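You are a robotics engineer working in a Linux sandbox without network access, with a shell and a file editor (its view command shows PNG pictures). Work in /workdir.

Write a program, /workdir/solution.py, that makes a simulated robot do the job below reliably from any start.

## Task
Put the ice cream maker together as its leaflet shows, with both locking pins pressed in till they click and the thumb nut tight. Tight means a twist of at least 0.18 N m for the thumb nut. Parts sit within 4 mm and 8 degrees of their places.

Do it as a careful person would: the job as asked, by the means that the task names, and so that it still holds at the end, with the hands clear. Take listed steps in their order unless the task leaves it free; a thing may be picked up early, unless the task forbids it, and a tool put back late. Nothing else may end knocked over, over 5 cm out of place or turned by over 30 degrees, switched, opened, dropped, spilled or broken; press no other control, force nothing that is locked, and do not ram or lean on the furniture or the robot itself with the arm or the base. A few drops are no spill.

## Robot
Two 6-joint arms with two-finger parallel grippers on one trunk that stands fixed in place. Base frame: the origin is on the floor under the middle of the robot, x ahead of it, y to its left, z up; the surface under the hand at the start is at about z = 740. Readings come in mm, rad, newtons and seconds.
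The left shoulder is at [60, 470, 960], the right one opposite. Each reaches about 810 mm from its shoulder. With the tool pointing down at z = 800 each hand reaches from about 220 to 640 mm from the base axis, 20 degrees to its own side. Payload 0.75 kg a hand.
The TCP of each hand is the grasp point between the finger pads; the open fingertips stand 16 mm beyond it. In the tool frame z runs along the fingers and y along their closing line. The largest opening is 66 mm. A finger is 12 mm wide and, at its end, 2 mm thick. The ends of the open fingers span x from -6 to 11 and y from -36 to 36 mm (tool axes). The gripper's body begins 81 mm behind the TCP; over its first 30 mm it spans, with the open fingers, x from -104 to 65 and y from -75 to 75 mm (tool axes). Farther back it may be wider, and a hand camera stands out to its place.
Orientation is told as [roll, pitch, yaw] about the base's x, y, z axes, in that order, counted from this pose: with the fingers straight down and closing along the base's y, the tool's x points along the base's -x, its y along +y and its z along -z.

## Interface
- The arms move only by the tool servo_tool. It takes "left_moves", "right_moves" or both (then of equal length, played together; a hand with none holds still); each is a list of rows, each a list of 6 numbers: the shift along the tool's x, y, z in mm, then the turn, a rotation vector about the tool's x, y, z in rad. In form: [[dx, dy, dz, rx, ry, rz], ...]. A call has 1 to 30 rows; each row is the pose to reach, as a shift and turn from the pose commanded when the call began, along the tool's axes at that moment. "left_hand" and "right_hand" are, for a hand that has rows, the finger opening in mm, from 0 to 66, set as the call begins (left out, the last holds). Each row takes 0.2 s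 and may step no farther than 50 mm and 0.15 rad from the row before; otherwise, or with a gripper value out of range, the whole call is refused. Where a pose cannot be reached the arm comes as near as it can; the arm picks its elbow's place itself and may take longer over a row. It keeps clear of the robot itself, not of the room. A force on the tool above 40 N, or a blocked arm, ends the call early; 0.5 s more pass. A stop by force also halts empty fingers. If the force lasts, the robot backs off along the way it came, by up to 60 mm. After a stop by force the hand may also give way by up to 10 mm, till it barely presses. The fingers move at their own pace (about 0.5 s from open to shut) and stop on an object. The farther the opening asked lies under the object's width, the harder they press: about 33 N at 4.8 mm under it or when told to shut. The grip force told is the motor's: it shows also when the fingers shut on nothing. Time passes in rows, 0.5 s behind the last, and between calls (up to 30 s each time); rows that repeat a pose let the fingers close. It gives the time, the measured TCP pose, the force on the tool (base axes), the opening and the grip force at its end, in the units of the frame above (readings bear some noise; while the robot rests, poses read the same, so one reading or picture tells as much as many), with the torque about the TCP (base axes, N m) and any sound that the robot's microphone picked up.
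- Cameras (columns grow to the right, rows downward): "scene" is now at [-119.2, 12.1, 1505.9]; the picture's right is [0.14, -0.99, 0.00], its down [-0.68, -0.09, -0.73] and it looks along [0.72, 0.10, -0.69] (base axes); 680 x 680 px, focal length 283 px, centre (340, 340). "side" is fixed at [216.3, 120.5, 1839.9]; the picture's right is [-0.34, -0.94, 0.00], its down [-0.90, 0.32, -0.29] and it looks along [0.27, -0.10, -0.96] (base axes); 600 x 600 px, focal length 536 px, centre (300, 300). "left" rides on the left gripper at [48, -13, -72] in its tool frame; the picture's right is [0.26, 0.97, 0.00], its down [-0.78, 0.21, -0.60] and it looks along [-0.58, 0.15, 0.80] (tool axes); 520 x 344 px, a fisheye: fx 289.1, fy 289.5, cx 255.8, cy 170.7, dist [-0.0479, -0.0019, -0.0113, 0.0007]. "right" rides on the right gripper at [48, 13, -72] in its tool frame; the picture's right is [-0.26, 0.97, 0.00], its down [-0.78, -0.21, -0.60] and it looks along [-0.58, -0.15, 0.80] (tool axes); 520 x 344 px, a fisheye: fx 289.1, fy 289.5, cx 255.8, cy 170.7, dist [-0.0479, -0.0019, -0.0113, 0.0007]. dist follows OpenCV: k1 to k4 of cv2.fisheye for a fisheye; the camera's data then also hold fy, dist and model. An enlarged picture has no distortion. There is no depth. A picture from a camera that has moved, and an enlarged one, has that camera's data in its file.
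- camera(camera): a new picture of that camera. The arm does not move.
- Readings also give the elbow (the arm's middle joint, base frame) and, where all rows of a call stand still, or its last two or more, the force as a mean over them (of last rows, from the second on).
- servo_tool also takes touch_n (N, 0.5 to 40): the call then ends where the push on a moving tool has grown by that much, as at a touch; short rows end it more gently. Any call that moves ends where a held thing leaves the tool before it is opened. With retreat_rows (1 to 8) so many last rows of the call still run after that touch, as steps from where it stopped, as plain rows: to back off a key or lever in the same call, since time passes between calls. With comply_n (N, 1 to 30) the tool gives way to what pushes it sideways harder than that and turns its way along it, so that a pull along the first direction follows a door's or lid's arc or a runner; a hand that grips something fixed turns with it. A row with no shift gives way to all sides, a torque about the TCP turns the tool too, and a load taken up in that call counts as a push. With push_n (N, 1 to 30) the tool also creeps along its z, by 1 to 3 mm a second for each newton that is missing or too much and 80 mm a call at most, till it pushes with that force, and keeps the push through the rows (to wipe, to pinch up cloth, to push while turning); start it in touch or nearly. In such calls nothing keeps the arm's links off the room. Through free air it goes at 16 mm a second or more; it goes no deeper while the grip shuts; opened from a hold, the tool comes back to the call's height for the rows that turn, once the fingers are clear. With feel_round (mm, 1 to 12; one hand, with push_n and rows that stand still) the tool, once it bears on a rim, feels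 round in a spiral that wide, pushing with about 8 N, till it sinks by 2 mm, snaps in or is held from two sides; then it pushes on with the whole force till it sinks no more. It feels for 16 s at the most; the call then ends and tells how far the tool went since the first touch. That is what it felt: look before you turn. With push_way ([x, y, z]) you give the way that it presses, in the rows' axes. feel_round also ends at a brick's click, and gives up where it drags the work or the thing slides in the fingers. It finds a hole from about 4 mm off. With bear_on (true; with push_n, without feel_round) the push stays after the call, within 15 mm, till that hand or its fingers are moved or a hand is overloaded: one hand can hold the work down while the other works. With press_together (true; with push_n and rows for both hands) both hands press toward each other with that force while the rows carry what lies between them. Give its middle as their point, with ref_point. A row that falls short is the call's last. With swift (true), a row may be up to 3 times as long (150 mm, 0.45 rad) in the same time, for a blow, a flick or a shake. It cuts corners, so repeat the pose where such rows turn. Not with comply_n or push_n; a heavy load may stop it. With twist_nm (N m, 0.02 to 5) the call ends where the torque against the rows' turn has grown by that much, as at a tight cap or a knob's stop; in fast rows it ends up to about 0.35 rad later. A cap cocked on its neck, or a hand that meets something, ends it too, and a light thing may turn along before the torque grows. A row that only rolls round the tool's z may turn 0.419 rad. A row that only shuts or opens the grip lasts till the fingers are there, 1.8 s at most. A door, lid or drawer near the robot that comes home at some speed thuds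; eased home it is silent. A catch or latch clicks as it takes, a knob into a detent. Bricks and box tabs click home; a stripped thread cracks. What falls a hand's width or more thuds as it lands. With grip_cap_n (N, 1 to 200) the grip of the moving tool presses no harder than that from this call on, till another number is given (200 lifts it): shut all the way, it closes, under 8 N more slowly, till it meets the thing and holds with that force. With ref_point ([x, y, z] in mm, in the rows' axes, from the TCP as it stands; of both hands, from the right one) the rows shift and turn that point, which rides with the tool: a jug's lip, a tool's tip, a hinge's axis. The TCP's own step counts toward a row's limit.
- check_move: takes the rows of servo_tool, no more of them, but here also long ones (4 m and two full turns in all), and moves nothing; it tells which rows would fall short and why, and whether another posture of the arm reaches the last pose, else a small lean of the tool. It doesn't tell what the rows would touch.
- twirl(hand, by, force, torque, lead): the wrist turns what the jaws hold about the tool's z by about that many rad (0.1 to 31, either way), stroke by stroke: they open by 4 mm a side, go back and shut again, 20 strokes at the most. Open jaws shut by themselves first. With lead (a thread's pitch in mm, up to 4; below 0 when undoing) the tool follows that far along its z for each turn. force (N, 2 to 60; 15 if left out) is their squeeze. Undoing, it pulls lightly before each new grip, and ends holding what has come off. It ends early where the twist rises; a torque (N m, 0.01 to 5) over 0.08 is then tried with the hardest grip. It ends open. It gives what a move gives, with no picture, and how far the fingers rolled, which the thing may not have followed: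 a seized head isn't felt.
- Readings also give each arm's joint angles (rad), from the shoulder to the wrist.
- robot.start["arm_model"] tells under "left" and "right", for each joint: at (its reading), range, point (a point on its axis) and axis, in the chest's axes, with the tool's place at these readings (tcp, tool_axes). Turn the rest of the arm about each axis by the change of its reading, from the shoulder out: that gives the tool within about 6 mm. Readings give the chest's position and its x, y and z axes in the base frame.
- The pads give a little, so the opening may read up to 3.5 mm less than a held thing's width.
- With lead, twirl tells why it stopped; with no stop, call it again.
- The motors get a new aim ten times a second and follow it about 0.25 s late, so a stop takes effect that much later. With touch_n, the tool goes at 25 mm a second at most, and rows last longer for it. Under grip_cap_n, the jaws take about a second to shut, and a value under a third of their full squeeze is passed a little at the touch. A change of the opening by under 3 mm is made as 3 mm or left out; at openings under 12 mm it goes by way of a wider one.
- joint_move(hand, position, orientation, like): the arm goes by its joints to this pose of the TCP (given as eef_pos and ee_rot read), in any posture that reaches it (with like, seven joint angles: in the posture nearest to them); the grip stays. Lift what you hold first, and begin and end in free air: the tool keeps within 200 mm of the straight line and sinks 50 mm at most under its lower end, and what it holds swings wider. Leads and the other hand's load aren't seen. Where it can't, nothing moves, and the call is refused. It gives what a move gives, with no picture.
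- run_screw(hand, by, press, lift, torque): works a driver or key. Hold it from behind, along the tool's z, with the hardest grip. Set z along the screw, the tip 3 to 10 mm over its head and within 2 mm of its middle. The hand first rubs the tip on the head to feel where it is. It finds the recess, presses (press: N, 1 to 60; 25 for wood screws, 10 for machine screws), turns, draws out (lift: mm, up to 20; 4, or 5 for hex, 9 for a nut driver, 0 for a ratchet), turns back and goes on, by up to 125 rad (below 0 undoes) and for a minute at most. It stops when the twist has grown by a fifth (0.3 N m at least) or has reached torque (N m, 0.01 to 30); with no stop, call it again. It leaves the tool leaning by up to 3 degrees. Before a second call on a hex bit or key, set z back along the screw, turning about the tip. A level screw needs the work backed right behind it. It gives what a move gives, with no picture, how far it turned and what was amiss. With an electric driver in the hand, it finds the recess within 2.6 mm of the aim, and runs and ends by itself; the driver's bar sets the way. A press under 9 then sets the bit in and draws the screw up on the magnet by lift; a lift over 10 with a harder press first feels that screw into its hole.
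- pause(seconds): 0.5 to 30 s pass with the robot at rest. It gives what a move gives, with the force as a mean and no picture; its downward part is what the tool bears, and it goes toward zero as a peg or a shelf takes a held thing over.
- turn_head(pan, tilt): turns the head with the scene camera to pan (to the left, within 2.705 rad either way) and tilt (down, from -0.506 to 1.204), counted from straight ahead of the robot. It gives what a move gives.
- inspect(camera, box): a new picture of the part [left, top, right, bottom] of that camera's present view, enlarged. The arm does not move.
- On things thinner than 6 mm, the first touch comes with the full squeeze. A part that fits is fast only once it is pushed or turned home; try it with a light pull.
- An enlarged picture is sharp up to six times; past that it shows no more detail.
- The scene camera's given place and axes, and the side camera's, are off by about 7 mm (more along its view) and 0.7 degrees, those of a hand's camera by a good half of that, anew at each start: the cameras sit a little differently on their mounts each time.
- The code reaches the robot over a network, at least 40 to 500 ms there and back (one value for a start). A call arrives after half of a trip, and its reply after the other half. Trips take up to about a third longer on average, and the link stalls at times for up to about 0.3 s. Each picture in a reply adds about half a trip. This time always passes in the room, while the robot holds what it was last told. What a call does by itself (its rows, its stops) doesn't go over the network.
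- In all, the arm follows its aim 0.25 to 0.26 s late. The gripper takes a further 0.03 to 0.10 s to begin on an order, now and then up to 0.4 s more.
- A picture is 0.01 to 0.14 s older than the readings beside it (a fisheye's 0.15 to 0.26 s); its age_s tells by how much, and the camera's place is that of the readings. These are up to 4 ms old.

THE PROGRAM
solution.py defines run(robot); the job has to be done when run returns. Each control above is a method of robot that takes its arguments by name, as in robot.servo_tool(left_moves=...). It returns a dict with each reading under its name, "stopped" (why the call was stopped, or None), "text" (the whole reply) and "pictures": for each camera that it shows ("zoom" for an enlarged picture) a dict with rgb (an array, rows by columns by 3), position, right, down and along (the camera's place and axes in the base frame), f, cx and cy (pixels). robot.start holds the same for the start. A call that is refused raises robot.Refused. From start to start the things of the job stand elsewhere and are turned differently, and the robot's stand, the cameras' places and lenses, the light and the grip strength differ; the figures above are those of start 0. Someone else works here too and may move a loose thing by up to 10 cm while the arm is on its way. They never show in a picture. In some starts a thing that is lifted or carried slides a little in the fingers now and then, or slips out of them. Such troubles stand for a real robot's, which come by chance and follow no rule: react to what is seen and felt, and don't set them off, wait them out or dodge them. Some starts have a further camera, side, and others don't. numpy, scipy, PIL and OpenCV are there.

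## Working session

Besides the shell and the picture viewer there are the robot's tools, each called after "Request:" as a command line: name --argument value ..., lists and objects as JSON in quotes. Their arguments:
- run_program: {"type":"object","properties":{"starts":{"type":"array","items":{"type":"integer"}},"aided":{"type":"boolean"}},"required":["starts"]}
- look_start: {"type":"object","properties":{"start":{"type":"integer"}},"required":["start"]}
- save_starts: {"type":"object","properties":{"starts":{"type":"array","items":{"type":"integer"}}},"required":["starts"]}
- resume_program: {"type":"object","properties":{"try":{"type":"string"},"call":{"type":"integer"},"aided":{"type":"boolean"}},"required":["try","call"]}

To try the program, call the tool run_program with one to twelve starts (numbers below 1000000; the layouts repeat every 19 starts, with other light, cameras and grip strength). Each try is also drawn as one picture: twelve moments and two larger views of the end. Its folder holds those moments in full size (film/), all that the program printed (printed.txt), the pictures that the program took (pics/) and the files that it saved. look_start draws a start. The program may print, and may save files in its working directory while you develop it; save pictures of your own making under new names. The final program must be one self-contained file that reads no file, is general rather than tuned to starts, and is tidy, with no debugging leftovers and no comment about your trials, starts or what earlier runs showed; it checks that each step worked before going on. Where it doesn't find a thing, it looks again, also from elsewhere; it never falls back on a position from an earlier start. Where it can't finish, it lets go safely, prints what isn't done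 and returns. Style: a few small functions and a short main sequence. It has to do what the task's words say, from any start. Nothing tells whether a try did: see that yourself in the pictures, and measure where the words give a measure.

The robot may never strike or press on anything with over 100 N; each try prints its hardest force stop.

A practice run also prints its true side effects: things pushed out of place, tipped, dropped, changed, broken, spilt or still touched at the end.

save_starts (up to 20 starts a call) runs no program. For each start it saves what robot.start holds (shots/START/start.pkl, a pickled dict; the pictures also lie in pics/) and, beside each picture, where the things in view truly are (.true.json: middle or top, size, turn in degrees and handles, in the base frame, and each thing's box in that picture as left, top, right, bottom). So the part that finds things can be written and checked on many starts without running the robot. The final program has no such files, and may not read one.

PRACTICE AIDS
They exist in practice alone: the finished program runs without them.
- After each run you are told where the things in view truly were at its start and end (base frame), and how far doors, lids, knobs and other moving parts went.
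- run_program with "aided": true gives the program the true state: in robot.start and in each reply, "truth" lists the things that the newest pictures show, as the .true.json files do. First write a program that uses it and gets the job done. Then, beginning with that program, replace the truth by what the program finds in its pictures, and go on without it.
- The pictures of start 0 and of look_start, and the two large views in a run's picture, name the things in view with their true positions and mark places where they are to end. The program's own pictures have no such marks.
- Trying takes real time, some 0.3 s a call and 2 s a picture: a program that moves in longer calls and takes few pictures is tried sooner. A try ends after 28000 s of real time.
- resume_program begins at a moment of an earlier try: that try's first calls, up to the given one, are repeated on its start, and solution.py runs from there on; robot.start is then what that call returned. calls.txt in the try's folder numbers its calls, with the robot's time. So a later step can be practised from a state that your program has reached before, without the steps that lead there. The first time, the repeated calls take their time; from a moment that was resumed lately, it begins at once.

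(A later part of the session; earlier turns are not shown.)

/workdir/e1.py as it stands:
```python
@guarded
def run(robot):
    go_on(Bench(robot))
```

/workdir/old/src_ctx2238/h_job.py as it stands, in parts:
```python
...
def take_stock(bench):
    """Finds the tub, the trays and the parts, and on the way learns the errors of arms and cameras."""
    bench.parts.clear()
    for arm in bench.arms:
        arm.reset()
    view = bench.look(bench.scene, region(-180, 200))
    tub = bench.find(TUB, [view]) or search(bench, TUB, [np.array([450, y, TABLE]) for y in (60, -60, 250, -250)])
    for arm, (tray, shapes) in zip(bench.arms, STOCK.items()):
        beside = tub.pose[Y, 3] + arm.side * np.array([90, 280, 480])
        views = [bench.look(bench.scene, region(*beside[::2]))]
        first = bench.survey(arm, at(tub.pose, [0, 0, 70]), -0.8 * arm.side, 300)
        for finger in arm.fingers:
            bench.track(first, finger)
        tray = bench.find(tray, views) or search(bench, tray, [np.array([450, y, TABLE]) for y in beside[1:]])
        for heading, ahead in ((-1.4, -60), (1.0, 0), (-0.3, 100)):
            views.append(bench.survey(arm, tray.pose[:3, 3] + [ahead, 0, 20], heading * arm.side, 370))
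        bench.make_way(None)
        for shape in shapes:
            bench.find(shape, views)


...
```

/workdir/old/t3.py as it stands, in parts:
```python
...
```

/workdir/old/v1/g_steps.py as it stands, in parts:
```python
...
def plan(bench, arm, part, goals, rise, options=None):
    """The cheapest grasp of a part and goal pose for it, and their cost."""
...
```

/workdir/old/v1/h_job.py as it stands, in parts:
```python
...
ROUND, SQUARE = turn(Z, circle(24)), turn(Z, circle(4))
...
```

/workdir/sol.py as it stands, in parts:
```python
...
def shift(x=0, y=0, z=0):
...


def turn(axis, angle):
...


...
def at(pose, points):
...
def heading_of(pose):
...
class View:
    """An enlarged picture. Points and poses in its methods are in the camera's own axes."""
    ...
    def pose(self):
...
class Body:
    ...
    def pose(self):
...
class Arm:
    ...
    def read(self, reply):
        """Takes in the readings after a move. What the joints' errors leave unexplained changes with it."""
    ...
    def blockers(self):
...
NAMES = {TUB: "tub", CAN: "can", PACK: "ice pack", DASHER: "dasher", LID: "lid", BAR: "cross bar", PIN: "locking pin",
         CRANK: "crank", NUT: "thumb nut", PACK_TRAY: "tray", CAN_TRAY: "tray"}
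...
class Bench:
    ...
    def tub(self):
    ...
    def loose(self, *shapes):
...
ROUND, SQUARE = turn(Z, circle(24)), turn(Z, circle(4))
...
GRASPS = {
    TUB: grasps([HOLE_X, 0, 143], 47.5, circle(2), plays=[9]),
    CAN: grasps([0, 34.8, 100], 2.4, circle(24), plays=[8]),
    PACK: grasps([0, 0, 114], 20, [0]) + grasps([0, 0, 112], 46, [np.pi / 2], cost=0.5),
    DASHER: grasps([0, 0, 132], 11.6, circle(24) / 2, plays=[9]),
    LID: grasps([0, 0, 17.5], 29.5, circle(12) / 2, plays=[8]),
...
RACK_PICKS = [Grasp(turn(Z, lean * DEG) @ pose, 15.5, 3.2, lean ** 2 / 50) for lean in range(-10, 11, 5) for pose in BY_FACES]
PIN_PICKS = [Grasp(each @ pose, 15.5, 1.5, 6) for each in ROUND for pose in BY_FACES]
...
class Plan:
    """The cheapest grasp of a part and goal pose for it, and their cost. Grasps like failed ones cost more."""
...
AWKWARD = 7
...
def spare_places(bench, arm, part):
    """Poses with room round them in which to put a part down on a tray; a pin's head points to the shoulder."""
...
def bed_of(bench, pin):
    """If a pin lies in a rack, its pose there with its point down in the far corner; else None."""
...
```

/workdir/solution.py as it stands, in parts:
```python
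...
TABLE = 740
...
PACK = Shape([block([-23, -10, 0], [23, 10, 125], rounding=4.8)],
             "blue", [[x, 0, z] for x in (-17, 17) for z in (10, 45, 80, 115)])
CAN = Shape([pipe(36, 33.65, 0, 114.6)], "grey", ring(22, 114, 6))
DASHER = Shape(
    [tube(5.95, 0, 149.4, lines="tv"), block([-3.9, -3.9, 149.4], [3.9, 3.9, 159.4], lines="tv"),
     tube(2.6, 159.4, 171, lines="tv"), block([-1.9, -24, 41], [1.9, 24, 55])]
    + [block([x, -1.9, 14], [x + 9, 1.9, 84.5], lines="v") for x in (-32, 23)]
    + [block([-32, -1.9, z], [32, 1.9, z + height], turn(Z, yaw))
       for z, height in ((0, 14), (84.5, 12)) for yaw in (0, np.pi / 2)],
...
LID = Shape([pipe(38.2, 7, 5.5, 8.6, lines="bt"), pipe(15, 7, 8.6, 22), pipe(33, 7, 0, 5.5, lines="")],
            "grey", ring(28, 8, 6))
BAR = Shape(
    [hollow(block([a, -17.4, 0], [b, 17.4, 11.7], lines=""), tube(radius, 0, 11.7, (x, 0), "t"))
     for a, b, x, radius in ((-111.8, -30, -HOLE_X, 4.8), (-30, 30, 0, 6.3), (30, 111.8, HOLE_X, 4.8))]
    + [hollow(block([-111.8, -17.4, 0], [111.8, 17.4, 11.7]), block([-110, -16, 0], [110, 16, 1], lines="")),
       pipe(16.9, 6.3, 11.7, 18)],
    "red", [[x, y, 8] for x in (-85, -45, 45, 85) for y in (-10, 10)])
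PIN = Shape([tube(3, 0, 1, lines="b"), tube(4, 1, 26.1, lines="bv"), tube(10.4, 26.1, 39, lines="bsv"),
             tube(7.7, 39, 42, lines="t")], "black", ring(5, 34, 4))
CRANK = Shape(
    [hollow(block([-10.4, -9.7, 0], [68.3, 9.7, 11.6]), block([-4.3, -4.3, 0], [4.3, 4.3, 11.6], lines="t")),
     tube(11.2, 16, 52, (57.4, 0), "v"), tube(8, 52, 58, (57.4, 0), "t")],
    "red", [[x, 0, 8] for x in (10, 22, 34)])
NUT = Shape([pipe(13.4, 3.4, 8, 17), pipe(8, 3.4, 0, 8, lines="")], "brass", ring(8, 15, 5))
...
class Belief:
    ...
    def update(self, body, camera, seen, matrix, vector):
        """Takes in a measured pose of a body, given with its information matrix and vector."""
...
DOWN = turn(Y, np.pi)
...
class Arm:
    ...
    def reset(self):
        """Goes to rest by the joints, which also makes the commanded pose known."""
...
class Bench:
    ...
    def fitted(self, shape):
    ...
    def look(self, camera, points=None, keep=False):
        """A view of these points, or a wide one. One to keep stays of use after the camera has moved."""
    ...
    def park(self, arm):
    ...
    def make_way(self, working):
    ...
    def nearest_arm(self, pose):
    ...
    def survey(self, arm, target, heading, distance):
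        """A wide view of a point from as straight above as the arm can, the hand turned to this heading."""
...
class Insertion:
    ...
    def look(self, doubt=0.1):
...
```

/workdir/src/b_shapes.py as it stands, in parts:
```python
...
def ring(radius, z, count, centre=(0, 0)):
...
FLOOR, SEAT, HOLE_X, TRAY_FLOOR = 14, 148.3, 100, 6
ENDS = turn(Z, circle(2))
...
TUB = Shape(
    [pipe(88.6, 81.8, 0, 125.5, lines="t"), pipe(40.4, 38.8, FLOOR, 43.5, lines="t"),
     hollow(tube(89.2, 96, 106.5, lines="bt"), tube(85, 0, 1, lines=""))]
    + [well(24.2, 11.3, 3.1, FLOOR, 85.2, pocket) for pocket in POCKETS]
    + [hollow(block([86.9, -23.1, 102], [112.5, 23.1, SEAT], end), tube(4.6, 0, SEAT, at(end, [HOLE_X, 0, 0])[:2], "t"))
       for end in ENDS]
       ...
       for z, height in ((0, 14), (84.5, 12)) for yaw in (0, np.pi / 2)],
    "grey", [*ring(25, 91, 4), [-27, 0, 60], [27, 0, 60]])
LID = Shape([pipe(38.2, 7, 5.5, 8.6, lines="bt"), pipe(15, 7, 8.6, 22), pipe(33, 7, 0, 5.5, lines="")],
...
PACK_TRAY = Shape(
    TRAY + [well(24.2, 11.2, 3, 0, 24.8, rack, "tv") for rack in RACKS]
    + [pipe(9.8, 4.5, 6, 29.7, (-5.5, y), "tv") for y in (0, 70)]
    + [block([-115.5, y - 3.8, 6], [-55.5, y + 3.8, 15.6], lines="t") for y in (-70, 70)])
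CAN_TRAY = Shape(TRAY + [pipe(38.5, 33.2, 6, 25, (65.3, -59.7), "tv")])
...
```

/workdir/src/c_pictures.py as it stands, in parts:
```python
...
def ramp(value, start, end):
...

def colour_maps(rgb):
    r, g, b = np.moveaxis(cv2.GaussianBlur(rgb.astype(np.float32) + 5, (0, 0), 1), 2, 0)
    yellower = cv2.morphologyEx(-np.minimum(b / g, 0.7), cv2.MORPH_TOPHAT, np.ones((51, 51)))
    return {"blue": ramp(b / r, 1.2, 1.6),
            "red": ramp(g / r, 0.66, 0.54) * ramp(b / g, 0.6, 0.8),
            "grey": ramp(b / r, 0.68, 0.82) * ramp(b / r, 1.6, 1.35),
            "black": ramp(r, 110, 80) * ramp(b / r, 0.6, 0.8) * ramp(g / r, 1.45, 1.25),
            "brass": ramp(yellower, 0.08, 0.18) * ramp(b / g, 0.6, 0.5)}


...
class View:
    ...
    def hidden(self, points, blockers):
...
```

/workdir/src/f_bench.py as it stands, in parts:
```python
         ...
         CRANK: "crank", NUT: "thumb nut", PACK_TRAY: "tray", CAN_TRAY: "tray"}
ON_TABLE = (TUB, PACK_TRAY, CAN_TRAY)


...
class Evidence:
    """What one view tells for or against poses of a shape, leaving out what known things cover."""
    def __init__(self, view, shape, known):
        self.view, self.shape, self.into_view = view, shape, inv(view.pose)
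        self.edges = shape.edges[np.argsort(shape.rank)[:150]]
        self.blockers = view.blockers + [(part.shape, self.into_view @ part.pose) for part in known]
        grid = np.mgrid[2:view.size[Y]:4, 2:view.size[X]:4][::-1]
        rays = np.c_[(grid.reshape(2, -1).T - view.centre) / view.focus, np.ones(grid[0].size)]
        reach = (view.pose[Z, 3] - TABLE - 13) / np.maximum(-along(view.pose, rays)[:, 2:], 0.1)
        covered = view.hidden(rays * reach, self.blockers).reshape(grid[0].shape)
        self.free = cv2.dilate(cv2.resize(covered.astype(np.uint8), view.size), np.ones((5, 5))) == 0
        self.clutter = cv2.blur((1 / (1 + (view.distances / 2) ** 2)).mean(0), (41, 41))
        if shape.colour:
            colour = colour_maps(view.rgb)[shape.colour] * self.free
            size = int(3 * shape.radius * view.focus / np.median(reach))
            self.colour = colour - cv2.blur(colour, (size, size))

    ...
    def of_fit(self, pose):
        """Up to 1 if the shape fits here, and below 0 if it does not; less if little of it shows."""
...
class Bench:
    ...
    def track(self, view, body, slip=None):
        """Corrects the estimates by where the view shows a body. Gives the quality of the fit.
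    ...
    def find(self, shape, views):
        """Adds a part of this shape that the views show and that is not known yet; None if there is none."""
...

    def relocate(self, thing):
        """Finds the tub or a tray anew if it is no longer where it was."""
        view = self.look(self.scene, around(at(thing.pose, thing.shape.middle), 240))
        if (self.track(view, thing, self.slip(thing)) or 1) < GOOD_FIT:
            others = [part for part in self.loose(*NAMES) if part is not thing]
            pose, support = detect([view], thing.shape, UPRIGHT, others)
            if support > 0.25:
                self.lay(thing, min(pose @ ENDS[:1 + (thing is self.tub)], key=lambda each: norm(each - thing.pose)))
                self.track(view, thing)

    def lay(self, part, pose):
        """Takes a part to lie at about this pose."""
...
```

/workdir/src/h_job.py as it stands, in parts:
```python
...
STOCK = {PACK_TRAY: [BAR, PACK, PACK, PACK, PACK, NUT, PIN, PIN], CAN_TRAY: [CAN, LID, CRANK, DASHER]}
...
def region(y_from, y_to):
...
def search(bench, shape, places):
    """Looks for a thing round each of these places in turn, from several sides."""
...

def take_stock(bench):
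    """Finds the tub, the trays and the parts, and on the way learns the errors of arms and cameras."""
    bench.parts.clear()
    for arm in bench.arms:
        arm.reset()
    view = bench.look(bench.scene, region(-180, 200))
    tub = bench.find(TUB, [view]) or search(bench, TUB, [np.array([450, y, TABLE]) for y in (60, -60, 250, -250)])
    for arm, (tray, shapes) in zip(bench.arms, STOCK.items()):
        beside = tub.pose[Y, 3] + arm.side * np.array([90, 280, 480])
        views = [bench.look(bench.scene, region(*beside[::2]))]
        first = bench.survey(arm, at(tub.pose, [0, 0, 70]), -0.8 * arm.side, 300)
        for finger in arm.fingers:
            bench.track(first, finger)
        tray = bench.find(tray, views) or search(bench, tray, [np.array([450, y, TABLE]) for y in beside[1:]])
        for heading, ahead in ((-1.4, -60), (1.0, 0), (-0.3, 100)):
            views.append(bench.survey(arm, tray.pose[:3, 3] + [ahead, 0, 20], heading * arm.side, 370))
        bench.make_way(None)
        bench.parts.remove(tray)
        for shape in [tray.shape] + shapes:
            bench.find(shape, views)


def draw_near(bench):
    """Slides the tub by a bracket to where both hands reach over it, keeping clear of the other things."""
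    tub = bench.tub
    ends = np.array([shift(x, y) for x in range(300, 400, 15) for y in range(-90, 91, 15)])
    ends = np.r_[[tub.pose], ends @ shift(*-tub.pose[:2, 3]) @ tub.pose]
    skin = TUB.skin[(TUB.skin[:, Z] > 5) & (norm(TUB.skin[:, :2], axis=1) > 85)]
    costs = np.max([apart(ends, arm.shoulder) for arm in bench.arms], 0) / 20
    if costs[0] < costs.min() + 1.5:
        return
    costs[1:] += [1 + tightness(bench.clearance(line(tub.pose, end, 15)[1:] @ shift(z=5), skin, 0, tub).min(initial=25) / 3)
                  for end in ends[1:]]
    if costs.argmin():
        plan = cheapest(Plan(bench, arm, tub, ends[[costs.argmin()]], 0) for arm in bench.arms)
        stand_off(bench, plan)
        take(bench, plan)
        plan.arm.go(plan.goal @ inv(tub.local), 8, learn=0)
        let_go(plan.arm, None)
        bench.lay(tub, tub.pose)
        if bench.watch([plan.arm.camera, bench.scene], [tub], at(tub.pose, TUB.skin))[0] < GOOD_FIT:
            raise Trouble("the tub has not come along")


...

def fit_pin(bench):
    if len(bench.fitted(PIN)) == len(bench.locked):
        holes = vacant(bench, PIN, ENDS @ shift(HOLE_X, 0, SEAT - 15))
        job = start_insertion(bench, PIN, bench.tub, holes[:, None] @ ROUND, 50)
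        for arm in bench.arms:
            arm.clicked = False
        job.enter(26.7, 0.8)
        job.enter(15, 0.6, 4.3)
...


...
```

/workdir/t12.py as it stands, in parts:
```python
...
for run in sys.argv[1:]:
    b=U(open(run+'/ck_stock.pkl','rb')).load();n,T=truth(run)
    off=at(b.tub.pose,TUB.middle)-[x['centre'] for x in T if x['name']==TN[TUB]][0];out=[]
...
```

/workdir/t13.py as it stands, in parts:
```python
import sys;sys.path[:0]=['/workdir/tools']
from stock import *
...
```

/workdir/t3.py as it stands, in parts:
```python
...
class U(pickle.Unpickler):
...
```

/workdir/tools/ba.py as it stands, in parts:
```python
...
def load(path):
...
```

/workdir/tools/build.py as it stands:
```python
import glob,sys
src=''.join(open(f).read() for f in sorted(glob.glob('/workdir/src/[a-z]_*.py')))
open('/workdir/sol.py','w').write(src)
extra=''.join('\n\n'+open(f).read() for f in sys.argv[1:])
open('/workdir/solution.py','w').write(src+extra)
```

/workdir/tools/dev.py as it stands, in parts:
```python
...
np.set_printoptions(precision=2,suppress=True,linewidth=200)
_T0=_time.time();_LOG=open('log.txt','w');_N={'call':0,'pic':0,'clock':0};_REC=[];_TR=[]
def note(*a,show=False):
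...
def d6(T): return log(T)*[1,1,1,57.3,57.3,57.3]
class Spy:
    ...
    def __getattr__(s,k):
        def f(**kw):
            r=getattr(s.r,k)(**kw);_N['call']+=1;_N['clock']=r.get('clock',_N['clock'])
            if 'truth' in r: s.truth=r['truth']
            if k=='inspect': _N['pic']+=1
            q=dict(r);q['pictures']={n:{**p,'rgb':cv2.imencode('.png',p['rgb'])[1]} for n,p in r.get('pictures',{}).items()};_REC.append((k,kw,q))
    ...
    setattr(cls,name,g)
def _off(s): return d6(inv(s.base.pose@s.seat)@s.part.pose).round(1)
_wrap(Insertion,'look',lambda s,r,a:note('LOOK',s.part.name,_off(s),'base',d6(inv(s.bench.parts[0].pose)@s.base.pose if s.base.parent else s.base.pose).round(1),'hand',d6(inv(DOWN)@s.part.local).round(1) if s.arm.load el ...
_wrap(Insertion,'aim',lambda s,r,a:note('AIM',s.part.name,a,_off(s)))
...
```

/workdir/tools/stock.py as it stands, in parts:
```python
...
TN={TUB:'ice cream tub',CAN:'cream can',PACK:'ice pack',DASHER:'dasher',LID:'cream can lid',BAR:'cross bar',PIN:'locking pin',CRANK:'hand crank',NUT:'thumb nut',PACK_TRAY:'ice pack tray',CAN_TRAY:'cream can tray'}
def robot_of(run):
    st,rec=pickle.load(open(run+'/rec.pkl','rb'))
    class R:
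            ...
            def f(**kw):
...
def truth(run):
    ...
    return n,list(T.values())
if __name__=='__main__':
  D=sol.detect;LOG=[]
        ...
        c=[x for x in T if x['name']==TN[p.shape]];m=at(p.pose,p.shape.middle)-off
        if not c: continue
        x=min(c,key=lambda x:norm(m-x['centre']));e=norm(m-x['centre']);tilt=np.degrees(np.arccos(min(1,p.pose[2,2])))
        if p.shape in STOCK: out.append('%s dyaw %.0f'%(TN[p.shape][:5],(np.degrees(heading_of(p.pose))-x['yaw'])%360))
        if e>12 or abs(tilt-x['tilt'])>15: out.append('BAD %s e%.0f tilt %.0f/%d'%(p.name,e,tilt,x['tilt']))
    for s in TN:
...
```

View /tmp/a.png

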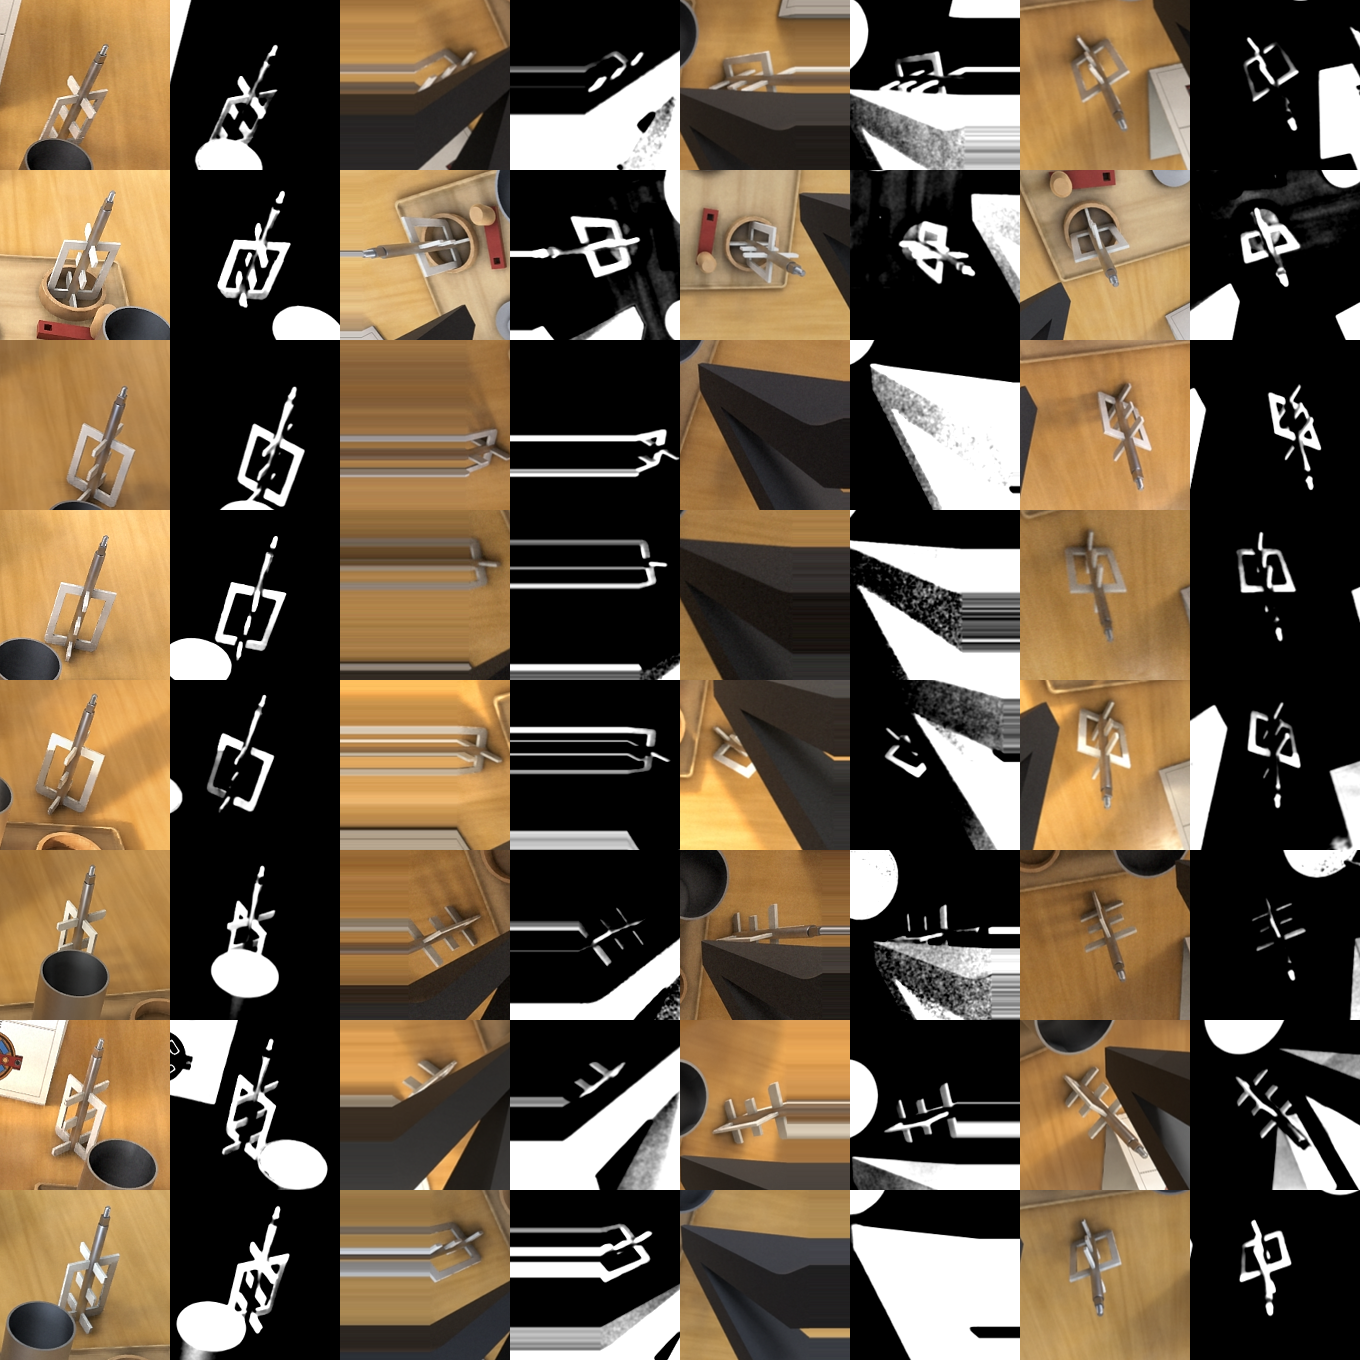

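```bash
cd /workdir && python3 - <<'E'
def sub(f,a,b,n=1):
    s=open('src/'+f).read();assert s.count(a)>=1,(f,a);open('src/'+f,'w').write(s.replace(a,b,n))
sub('c_pictures.py','''def colour_maps(rgb):''','''def peaks(image, width):
    """By how much things up to this many pixels wide stand out."""
    return cv2.morphologyEx(image, cv2.MORPH_TOPHAT, np.ones((width, width)))


def colour_maps(rgb):''')
sub('c_pictures.py','''    yellower = cv2.morphologyEx(-np.minimum(b / g, 0.7), cv2.MORPH_TOPHAT, np.ones((51, 51)))
''','')
sub('c_pictures.py','''"brass": ramp(yellower, 0.08, 0.18)''','''"steel": ramp(peaks(np.minimum(b / r, 0.85), 25), 0.08, 0.22),
            "brass": ramp(peaks(-np.minimum(b / g, 0.7), 51), 0.08, 0.18)''')
sub('b_shapes.py','''    "grey", [*ring(25, 91, 4), [-27, 0, 60], [27, 0, 60]])''','''    "steel", [*ring(25, 91, 4), [-27, 0, 60], [27, 0, 60], [0, 0, 120], [0, 0, 160]])''')
sub('f_bench.py','''        covered = view.hidden(rays * reach, self.blockers).reshape(grid[0].shape)''','''        covers = [blocker for blocker in self.blockers if blocker[0] not in TRAYS]
        covered = view.hidden(rays * reach, covers).reshape(grid[0].shape)''')
sub('f_bench.py','''ON_TABLE = (TUB, PACK_TRAY, CAN_TRAY)
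''','''TRAYS = (PACK_TRAY, CAN_TRAY)
ON_TABLE = (TUB, *TRAYS)
''')
sub('f_bench.py','''    def relocate(self, thing):''','''    def square_up(self, tray, views):
        """Turns a tray by the quarter turns that suit the views best."""
        evidence = [Evidence(view, tray.shape, [part for part in self.parts if part is not tray]) for view in views]
        best = np.argmax([sum(each.of_fit(pose) for each in evidence) for pose in tray.pose @ SQUARE])
        if best:
            self.lay(tray, tray.pose @ SQUARE[best])
            for view in views:
                self.track(view, tray)

    def relocate(self, thing):''')
sub('h_job.py','''        bench.parts.remove(tray)
        for shape in [tray.shape] + shapes:
            bench.find(shape, views)''','''        for shape in shapes:
            bench.find(shape, views)
        bench.square_up(tray, views)''')
s=open('tools/stock.py').read()
s=s.replace("""        if not c: continue
""","""        if p.shape in STOCK and abs(heading_of(p.pose))>.5: out.append('TURNED '+TN[p.shape])
        if not c: continue
""").replace("""        if p.shape in STOCK: out.append('%s dyaw %.0f'%(TN[p.shape][:5],(np.degrees(heading_of(p.pose))-x['yaw'])%360))
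""","")
open('tools/stock.py','w').write(s)
E
python3 tools/build.py; export OMP_NUM_THREADS=1 OPENBLAS_NUM_THREADS=1; (python3 tools/stock.py runs/028_start11[4-9] runs/028_start12[0-3] > /tmp/s1.txt 2>&1 &  python3 tools/stock.py runs/028_start12[45] runs/029_* > /tmp/s2.txt 2>&1; wait); cat /tmp/s1.txt /tmp/s2.txt
```

```text
runs/028_start114 ERR IndexError('list index out of range')
runs/028_start115 ERR IndexError('list index out of range')
runs/028_start116 ERR IndexError('list index out of range')
runs/028_start117 ERR IndexError('list index out of range')
runs/028_start118 ERR IndexError('list index out of range')
runs/028_start119 ERR IndexError('list index out of range')
runs/028_start120 ERR IndexError('list index out of range')
runs/028_start121 ERR IndexError('list index out of range')
runs/028_start122 ERR IndexError('list index out of range')
runs/028_start123 ERR IndexError('list index out of range')
runs/028_start124 ERR IndexError('list index out of range')
runs/028_start125 ERR Trouble('no tray is to be seen')
runs/029_start126 ERR IndexError('list index out of range')
029_start127 L13 73s ['TURNED cream can tray', 'BAD tray e308 tilt 0/0', 'MISSING can', 'MISSING dasher', 'MISSING lid', 'MISSING locking pin', 'MISSING crank'] weak [('tray', np.float64(0.17)), ('locking pin', np.float64(0.27)), ('locking pin', np.float64(0.11)), ('tray', np.float64(0.36)), ('can', np.float64(-0.06)), ('lid', np.float64(0.02)), ('crank', np.float64(0.1)), ('dasher', np.float64(-0.0))]
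runs/029_start128 ERR IndexError('list index out of range')
runs/029_start129 ERR IndexError('list index out of range')
runs/029_start130 ERR IndexError('list index out of range')
runs/029_start131 ERR IndexError('list index out of range')
runs/029_start132 ERR IndexError('list index out of range')
```

```bash
cd /workdir && cat > tools/redo.py <<'E'
import sys;sys.path[:0]=['/workdir/tools','/workdir']
from stock import *
from t3 import U
def views_of(run,b):
    st,rec=pickle.load(open(run+'/rec.pkl','rb'))
    cams=[e for e in b.belief.estimates if isinstance(e,Body) and e.name in('left','right') and e.shape is None and e.parent is None]
    V=[]
    for k,kw,r in rec:
        if k!='inspect': continue
        p=r['pictures']['zoom'];p={**p,'rgb':cv2.imdecode(p['rgb'],1)}
        if kw['camera']=='scene':
            v=View(p,b.scene);v.blockers=[(s,inv(v.pose)@q) for a in b.arms for s,q in a.blockers()]
        else:
            v=View(p,cams.pop(0));a=[a for a in b.arms if a.name==kw['camera']][0]
            v.blockers=[(f.shape,inv(a.camera.pose)@f.pose) for f in a.fingers]
        V.append(v)
    return V
def report(run,b,LOG,t):
    n,T=truth(run)
    off=at(b.tub.pose,TUB.middle)-[x['centre'] for x in T if x['name']==TN[TUB]][0];out=[]
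    for p in b.parts:
        c=[x for x in T if x['name']==TN[p.shape]];m=at(p.pose,p.shape.middle)-off
        if p.shape in STOCK and abs(heading_of(p.pose))>.5: out.append('TURNED '+TN[p.shape])
        if not c: continue
        x=min(c,key=lambda x:norm(m-x['centre']));e=norm(m-x['centre']);tilt=np.degrees(np.arccos(min(1,p.pose[2,2])))
        if e>10 or abs(tilt-x['tilt'])>12: out.append('BAD %s e%.0f tilt %.0f/%d'%(p.name,e,tilt,x['tilt']))
    for s in TN:
        if len(b.loose(s))<(sum(v.count(s) for v in STOCK.values()) or 1): out.append('MISSING '+NAMES[s])
    print(run[5:],'L%d'%n,'%.0fs'%(time.time()-t),out,'weak',[(NAMES[s],round(float(v),2)) for s,v in LOG if v<0.42],flush=True)
if __name__=='__main__':
  D=sol.detect;LOG=[]
  def d(views,shape,*a):
    p,s=D(views,shape,*a);LOG.append((shape,s/len(views)));return p,s
  sol.detect=d;only=[getattr(sol,x) for x in sys.argv[1].split(',')]
  for run in sys.argv[2:]:
    b=U(open(run+'/ck_stock.pkl','rb')).load();V=views_of(run,b);LOG.clear();t=time.time()
    b.parts=[p for p in b.parts if p.shape not in only]
    for tray,views in((PACK_TRAY,[V[1]]+V[-8:-5]),(CAN_TRAY,[V[-5]]+V[-3:])):
        for s in STOCK[tray]:
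            if s in only: b.find(s,views)
        b.square_up(b.loose(tray)[0],views)
    report(run,b,LOG,t)
E
cat > tools/both.sh <<'E'
export OMP_NUM_THREADS=1 OPENBLAS_NUM_THREADS=1
(python3 "$@" runs/028_start11[4-9] runs/028_start12[0-3] > /tmp/s1.txt 2>&1 &  python3 "$@" runs/028_start12[45] runs/029_* > /tmp/s2.txt 2>&1; wait); cat /tmp/s1.txt /tmp/s2.txt
E
bash tools/both.sh tools/redo.py PIN,NUT,DASHER
```

```text
028_start114 L0 10s [] weak []
028_start115 L1 24s [] weak [('locking pin', 0.4), ('locking pin', 0.27)]
028_start116 L2 10s [] weak []
028_start117 L3 24s [] weak [('locking pin', 0.29), ('dasher', 0.39)]
028_start118 L4 9s [] weak [('dasher', 0.41)]
028_start119 L5 14s [] weak [('thumb nut', 0.39)]
028_start120 L6 10s [] weak []
028_start121 L7 10s [] weak []
028_start122 L8 17s [] weak [('locking pin', 0.31)]
028_start123 L9 10s [] weak []
028_start124 L10 10s [] weak []
028_start125 L11 23s [] weak [('locking pin', 0.27), ('locking pin', 0.27)]
029_start126 L12 17s [] weak [('locking pin', 0.35)]
029_start127 L13 17s [] weak [('locking pin', 0.29)]
029_start128 L14 9s [] weak [('thumb nut', 0.41)]
029_start129 L15 22s ['BAD locking pin e9 tilt 110/90'] weak [('thumb nut', 0.39), ('locking pin', 0.33)]
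029_start130 L16 10s [] weak []
029_start131 L17 18s [] weak [('locking pin', 0.25)]
029_start132 L18 11s [] weak []
```

```bash
cd /workdir && python3 - <<'E'
def sub(f,a,b,n=1):
    s=open('src/'+f).read();assert s.count(a)>=1,(f,a);open('src/'+f,'w').write(s.replace(a,b,n))
s=open('src/h_job.py').read()
a=s.index('def take_stock');b=s.index('def draw_near')
s=s[:a]+'''def look_over(bench, tray, shapes):
    """Finds parts of these shapes afresh, looking on and round a tray from several sides."""
    arm, middle = bench.nearest_arm(tray.pose), tray.pose[:3, 3]
    bench.parts = [part for part in bench.parts if part not in bench.loose(*shapes)]
    bench.make_way(arm)
    views = [bench.survey(arm, middle + [ahead, 0, 20], heading * arm.side, 370)
             for heading, ahead in ((-1.4, -60), (1.0, 0), (0.4, 150), (-0.4, 100))]
    bench.park(arm)
    views.append(bench.look(bench.scene, region(middle[Y] - 200, middle[Y] + 200)))
    bench.track(views[-1], tray)
    for shape in shapes:
        bench.find(shape, views)
    bench.square_up(tray, views)


def take_stock(bench):
    """Finds the tub, the trays and the parts, and on the way learns the errors of arms and cameras."""
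    bench.parts.clear()
    for arm in bench.arms:
        arm.reset()
    view = bench.look(bench.scene, region(-180, 200))
    tub = bench.find(TUB, [view]) or search(bench, TUB, [np.array([450, y, TABLE]) for y in (60, -60, 250, -250)])
    for arm, (shape, contents) in zip(bench.arms, STOCK.items()):
        beside = tub.pose[Y, 3] + arm.side * np.array([90, 280, 480])
        view = bench.look(bench.scene, region(*beside[::2]))
        over_tub = bench.survey(arm, at(tub.pose, [0, 0, 70]), -0.8 * arm.side, 300)
        for finger in arm.fingers:
            bench.track(over_tub, finger)
        tray = bench.find(shape, [view]) or search(bench, shape, [np.array([450, y, TABLE]) for y in beside[1:]])
        look_over(bench, tray, contents)


'''+s[b:]
open('src/h_job.py','w').write(s)
sub('h_job.py','''def fit_pin(bench):
''','''def fit_pin(bench):
    if not bench.fitted(PIN):
        look_over(bench, *bench.loose(PACK_TRAY), [NUT, PIN, PIN])
''')
s=open('tools/dev.py').read()
s=s.replace("""            if 'truth' in r: s.truth=r['truth']
""","""            if 'truth' in r: s.truth=r['truth'];_TRU.update({n:[(t['centre'],t['yaw'],t['tilt']) for t in r['truth'] if t['name']==n] for n in {t['name'] for t in r['truth']}})
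""").replace("_REC=[];","_REC=[];_TRU={};_TN={TUB:'ice cream tub',CAN:'cream can',PACK:'ice pack',DASHER:'dasher',LID:'cream can lid',BAR:'cross bar',PIN:'locking pin',CRANK:'hand crank',NUT:'thumb nut',PACK_TRAY:'ice pack tray',CAN_TRAY:'cream can tray'};")
s=s.replace("""d6(inv(DOWN)@s.part.local).round(1) if s.arm.load else ''))""","""d6(inv(DOWN)@s.part.local).round(1) if s.arm.load else '',_true(s.part)))""")
s=s.replace("def _off(s):","""def _true(p):
    c=_TRU.get(_TN[p.shape]);m=at(p.pose,p.shape.middle)
    if not c: return ''
    x=min(c,key=lambda x:norm(m-x[0]));return 'TRUE %s est-true %s'%(x,(m-x[0]).round(1))
_sight=sight
def sight(b,plan,r):
    _sight(b,plan,r);note('SIGHT',plan.part.name,'tilt',round(np.degrees(np.arccos(min(1,plan.part.pose[2,2])))),_true(plan.part))
_fish=fish_out
def fish_out(*a): note('FISH OUT',show=True);return _fish(*a)
def _off(s):""")
open('tools/dev.py','w').write(s)
E
python3 tools/build.py tools/dev.py e1.py && python3 -m py_compile solution.py && cat t5.py
```

```text
from t3 import *
import time
for r in('014_start41','014_start42'):
  b=U(open('runs/%s/ck_bar.pkl'%r,'rb')).load();b.locked=[];b.missed=[];b.last_seen={}
  holes=vacant(b,PIN,ENDS@shift(HOLE_X,0,SEAT-15));arm=b.arms[0];tray=b.loose(PACK_TRAY)[0]
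  for p in b.loose(PIN):
    print(r,(inv(tray.pose)@p.pose@shift(z=21))[:3,3],p.pose[:3,2])
    t=time.time()
    for h in holes:
        d=Plan(b,arm,p,b.tub.pose@h@ROUND,50);print(' direct',d.cost,d.grasp.width,d.grasp.opening,(b.tub.pose@h)[:2,3],time.time()-t)
    S=spare_places(b,arm,p);a=Plan(b,arm,p,S,40,GRASPS[PIN]+PIN_PICKS);print(' aside',a.cost,a.grasp.width,a.grasp.opening,(inv(tray.pose)@a.goal@shift(z=21))[:3,3],a.hand_at(0)[:3,2],time.time()-t)
    old=p.local;p.local=a.goal
    for h in holes:
        d=Plan(b,arm,p,b.tub.pose@h@ROUND,50);print('   then',d.cost,d.grasp.opening,d.hand_at(0)[:3,2],(d.goal@d.grasp.pose)[:3,2])
    p.local=old
```

```bash
cd /workdir && cat > t14.py <<'E'
import sys;sys.path[:0]=['/workdir/tools','/workdir']
from stock import *
from t3 import U
for run in sys.argv[1:]:
  b=U(open(run+'/ck_stock.pkl','rb')).load();n,T=truth(run)
  b.parts=[p for p in b.parts if p.shape in ON_TABLE+(PIN,NUT,CRANK)]
  b.tub.local=shift(312,8,740)@turn(Z,heading_of(b.tub.pose))
  holes=ENDS@shift(HOLE_X,0,SEAT-15);arm=b.arms[0];out=[]
  for p in b.loose(PIN):
    if bed_of(b,p) is not None:
        p.local=bed_of(b,p);b.parts.remove(p);a=Plan(b,arm,p,spare_places(b,arm,p),40,RACK_PICKS);out.append('RACK %.1f'%a.cost);continue
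    d=[Plan(b,arm,p,b.tub.pose@h@ROUND,50).cost for h in holes]
    s='%s direct %.1f %.1f'%(at(p.pose,PIN.middle).round(),*d)
    if max(d)>AWKWARD:
        a=Plan(b,arm,p,spare_places(b,arm,p),40,GRASPS[PIN]+PIN_PICKS);old=p.local;p.local=a.goal
        s+=' aside %.1f w%d then %.1f %.1f'%(a.cost,a.grasp.width,*[Plan(b,arm,p,b.tub.pose@h@ROUND,50).cost for h in holes]);p.local=old
    out.append(s)
  p=b.loose(NUT)[0];d=Plan(b,b.nearest_arm(p.pose),p,b.tub.pose@shift(z=179)@ROUND,60)
  print('L%d'%n,out,'nut %.1f'%d.cost,flush=True)
E
bash tools/both.sh t14.py
```

```text
L0 ['[468. 381. 757.] direct 17.6 17.3 aside 2.3 w8 then 1.4 1.3', '[496. 451. 756.] direct 5.9 5.5'] nut 1.0
L1 ['[616. 397. 750.] direct 1.3 1.3', '[528. 379. 764.] direct 10.3 11.3 aside 7.5 w15 then 4.1 4.0'] nut 1.1
L2 ['[404. 315. 756.] direct 1.6 1.7', '[271. 299. 749.] direct 2.4 2.5'] nut 1.0
L3 ['[608. 356. 753.] direct 15.9 15.7 aside 4.3 w8 then 1.4 1.3', '[474. 313. 755.] direct 9.6 9.6 aside 7.4 w15 then 1.4 1.3'] nut 1.1
L4 ['[494. 337. 755.] direct 14.0 13.7 aside 2.5 w8 then 1.7 1.7', '[550. 331. 766.] direct 0.8 0.9'] nut 1.4
L5 ['[401. 394. 756.] direct 8.3 8.6 aside 2.4 w8 then 1.6 1.6', '[442. 383. 757.] direct 4.8 5.0'] nut 1.8
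L6 ['[444. 407. 757.] direct 17.6 17.6 aside 2.3 w8 then 1.3 1.3', '[502. 326. 756.] direct 13.0 13.0 aside 2.5 w8 then 1.4 1.4'] nut 1.0
L7 ['[444. 409. 757.] direct 2.6 2.6', '[375. 343. 756.] direct 1.7 1.7'] nut 1.0
L8 ['[412. 314. 756.] direct 2.2 2.3', '[602. 200. 746.] direct 5.9 6.2'] nut 1.4
L9 ['[444. 268. 756.] direct 1.7 1.7', '[338. 289. 758.] direct 1.3 1.4'] nut 1.4
L10 ['[445. 325. 756.] direct 1.9 1.9', '[519. 370. 757.] direct 6.3 6.2'] nut 0.9
L11 ['[619. 366. 755.] direct 2.8 2.8', '[680. 504. 767.] direct 6.5 49.1 aside 2.7 w8 then 1.3 1.4'] nut 0.9
L12 ['[483. 428. 756.] direct 2.5 2.6', '[631. 351. 746.] direct 4.4 4.3'] nut 0.9
L13 ['[457. 389. 756.] direct 3.0 3.1', '[601. 316. 745.] direct 7.7 7.6 aside 4.8 w8 then 2.4 2.4'] nut 1.1
L14 ['[409. 341. 757.] direct 17.5 17.5 aside 3.0 w8 then 1.2 1.3', '[595. 337. 748.] direct 1.4 1.5'] nut 59.3
L15 ['[430. 308. 756.] direct 13.4 13.6 aside 2.3 w8 then 1.3 1.4', '[553. 413. 762.] direct 13.6 15.6 aside 3.1 w8 then 1.6 1.6'] nut 3.5
L16 ['[287. 368. 756.] direct 17.5 16.6 aside 4.2 w8 then 3.9 3.8', '[253. 346. 749.] direct 3.0 3.1'] nut 1.2
L17 ['[445. 291. 756.] direct 5.3 5.4', '[226. 372. 750.] direct 7.7 8.7 aside 3.2 w8 then 1.5 1.5'] nut 0.9
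L18 ['[394. 396. 757.] direct 1.1 1.2'] nut 1.0
```

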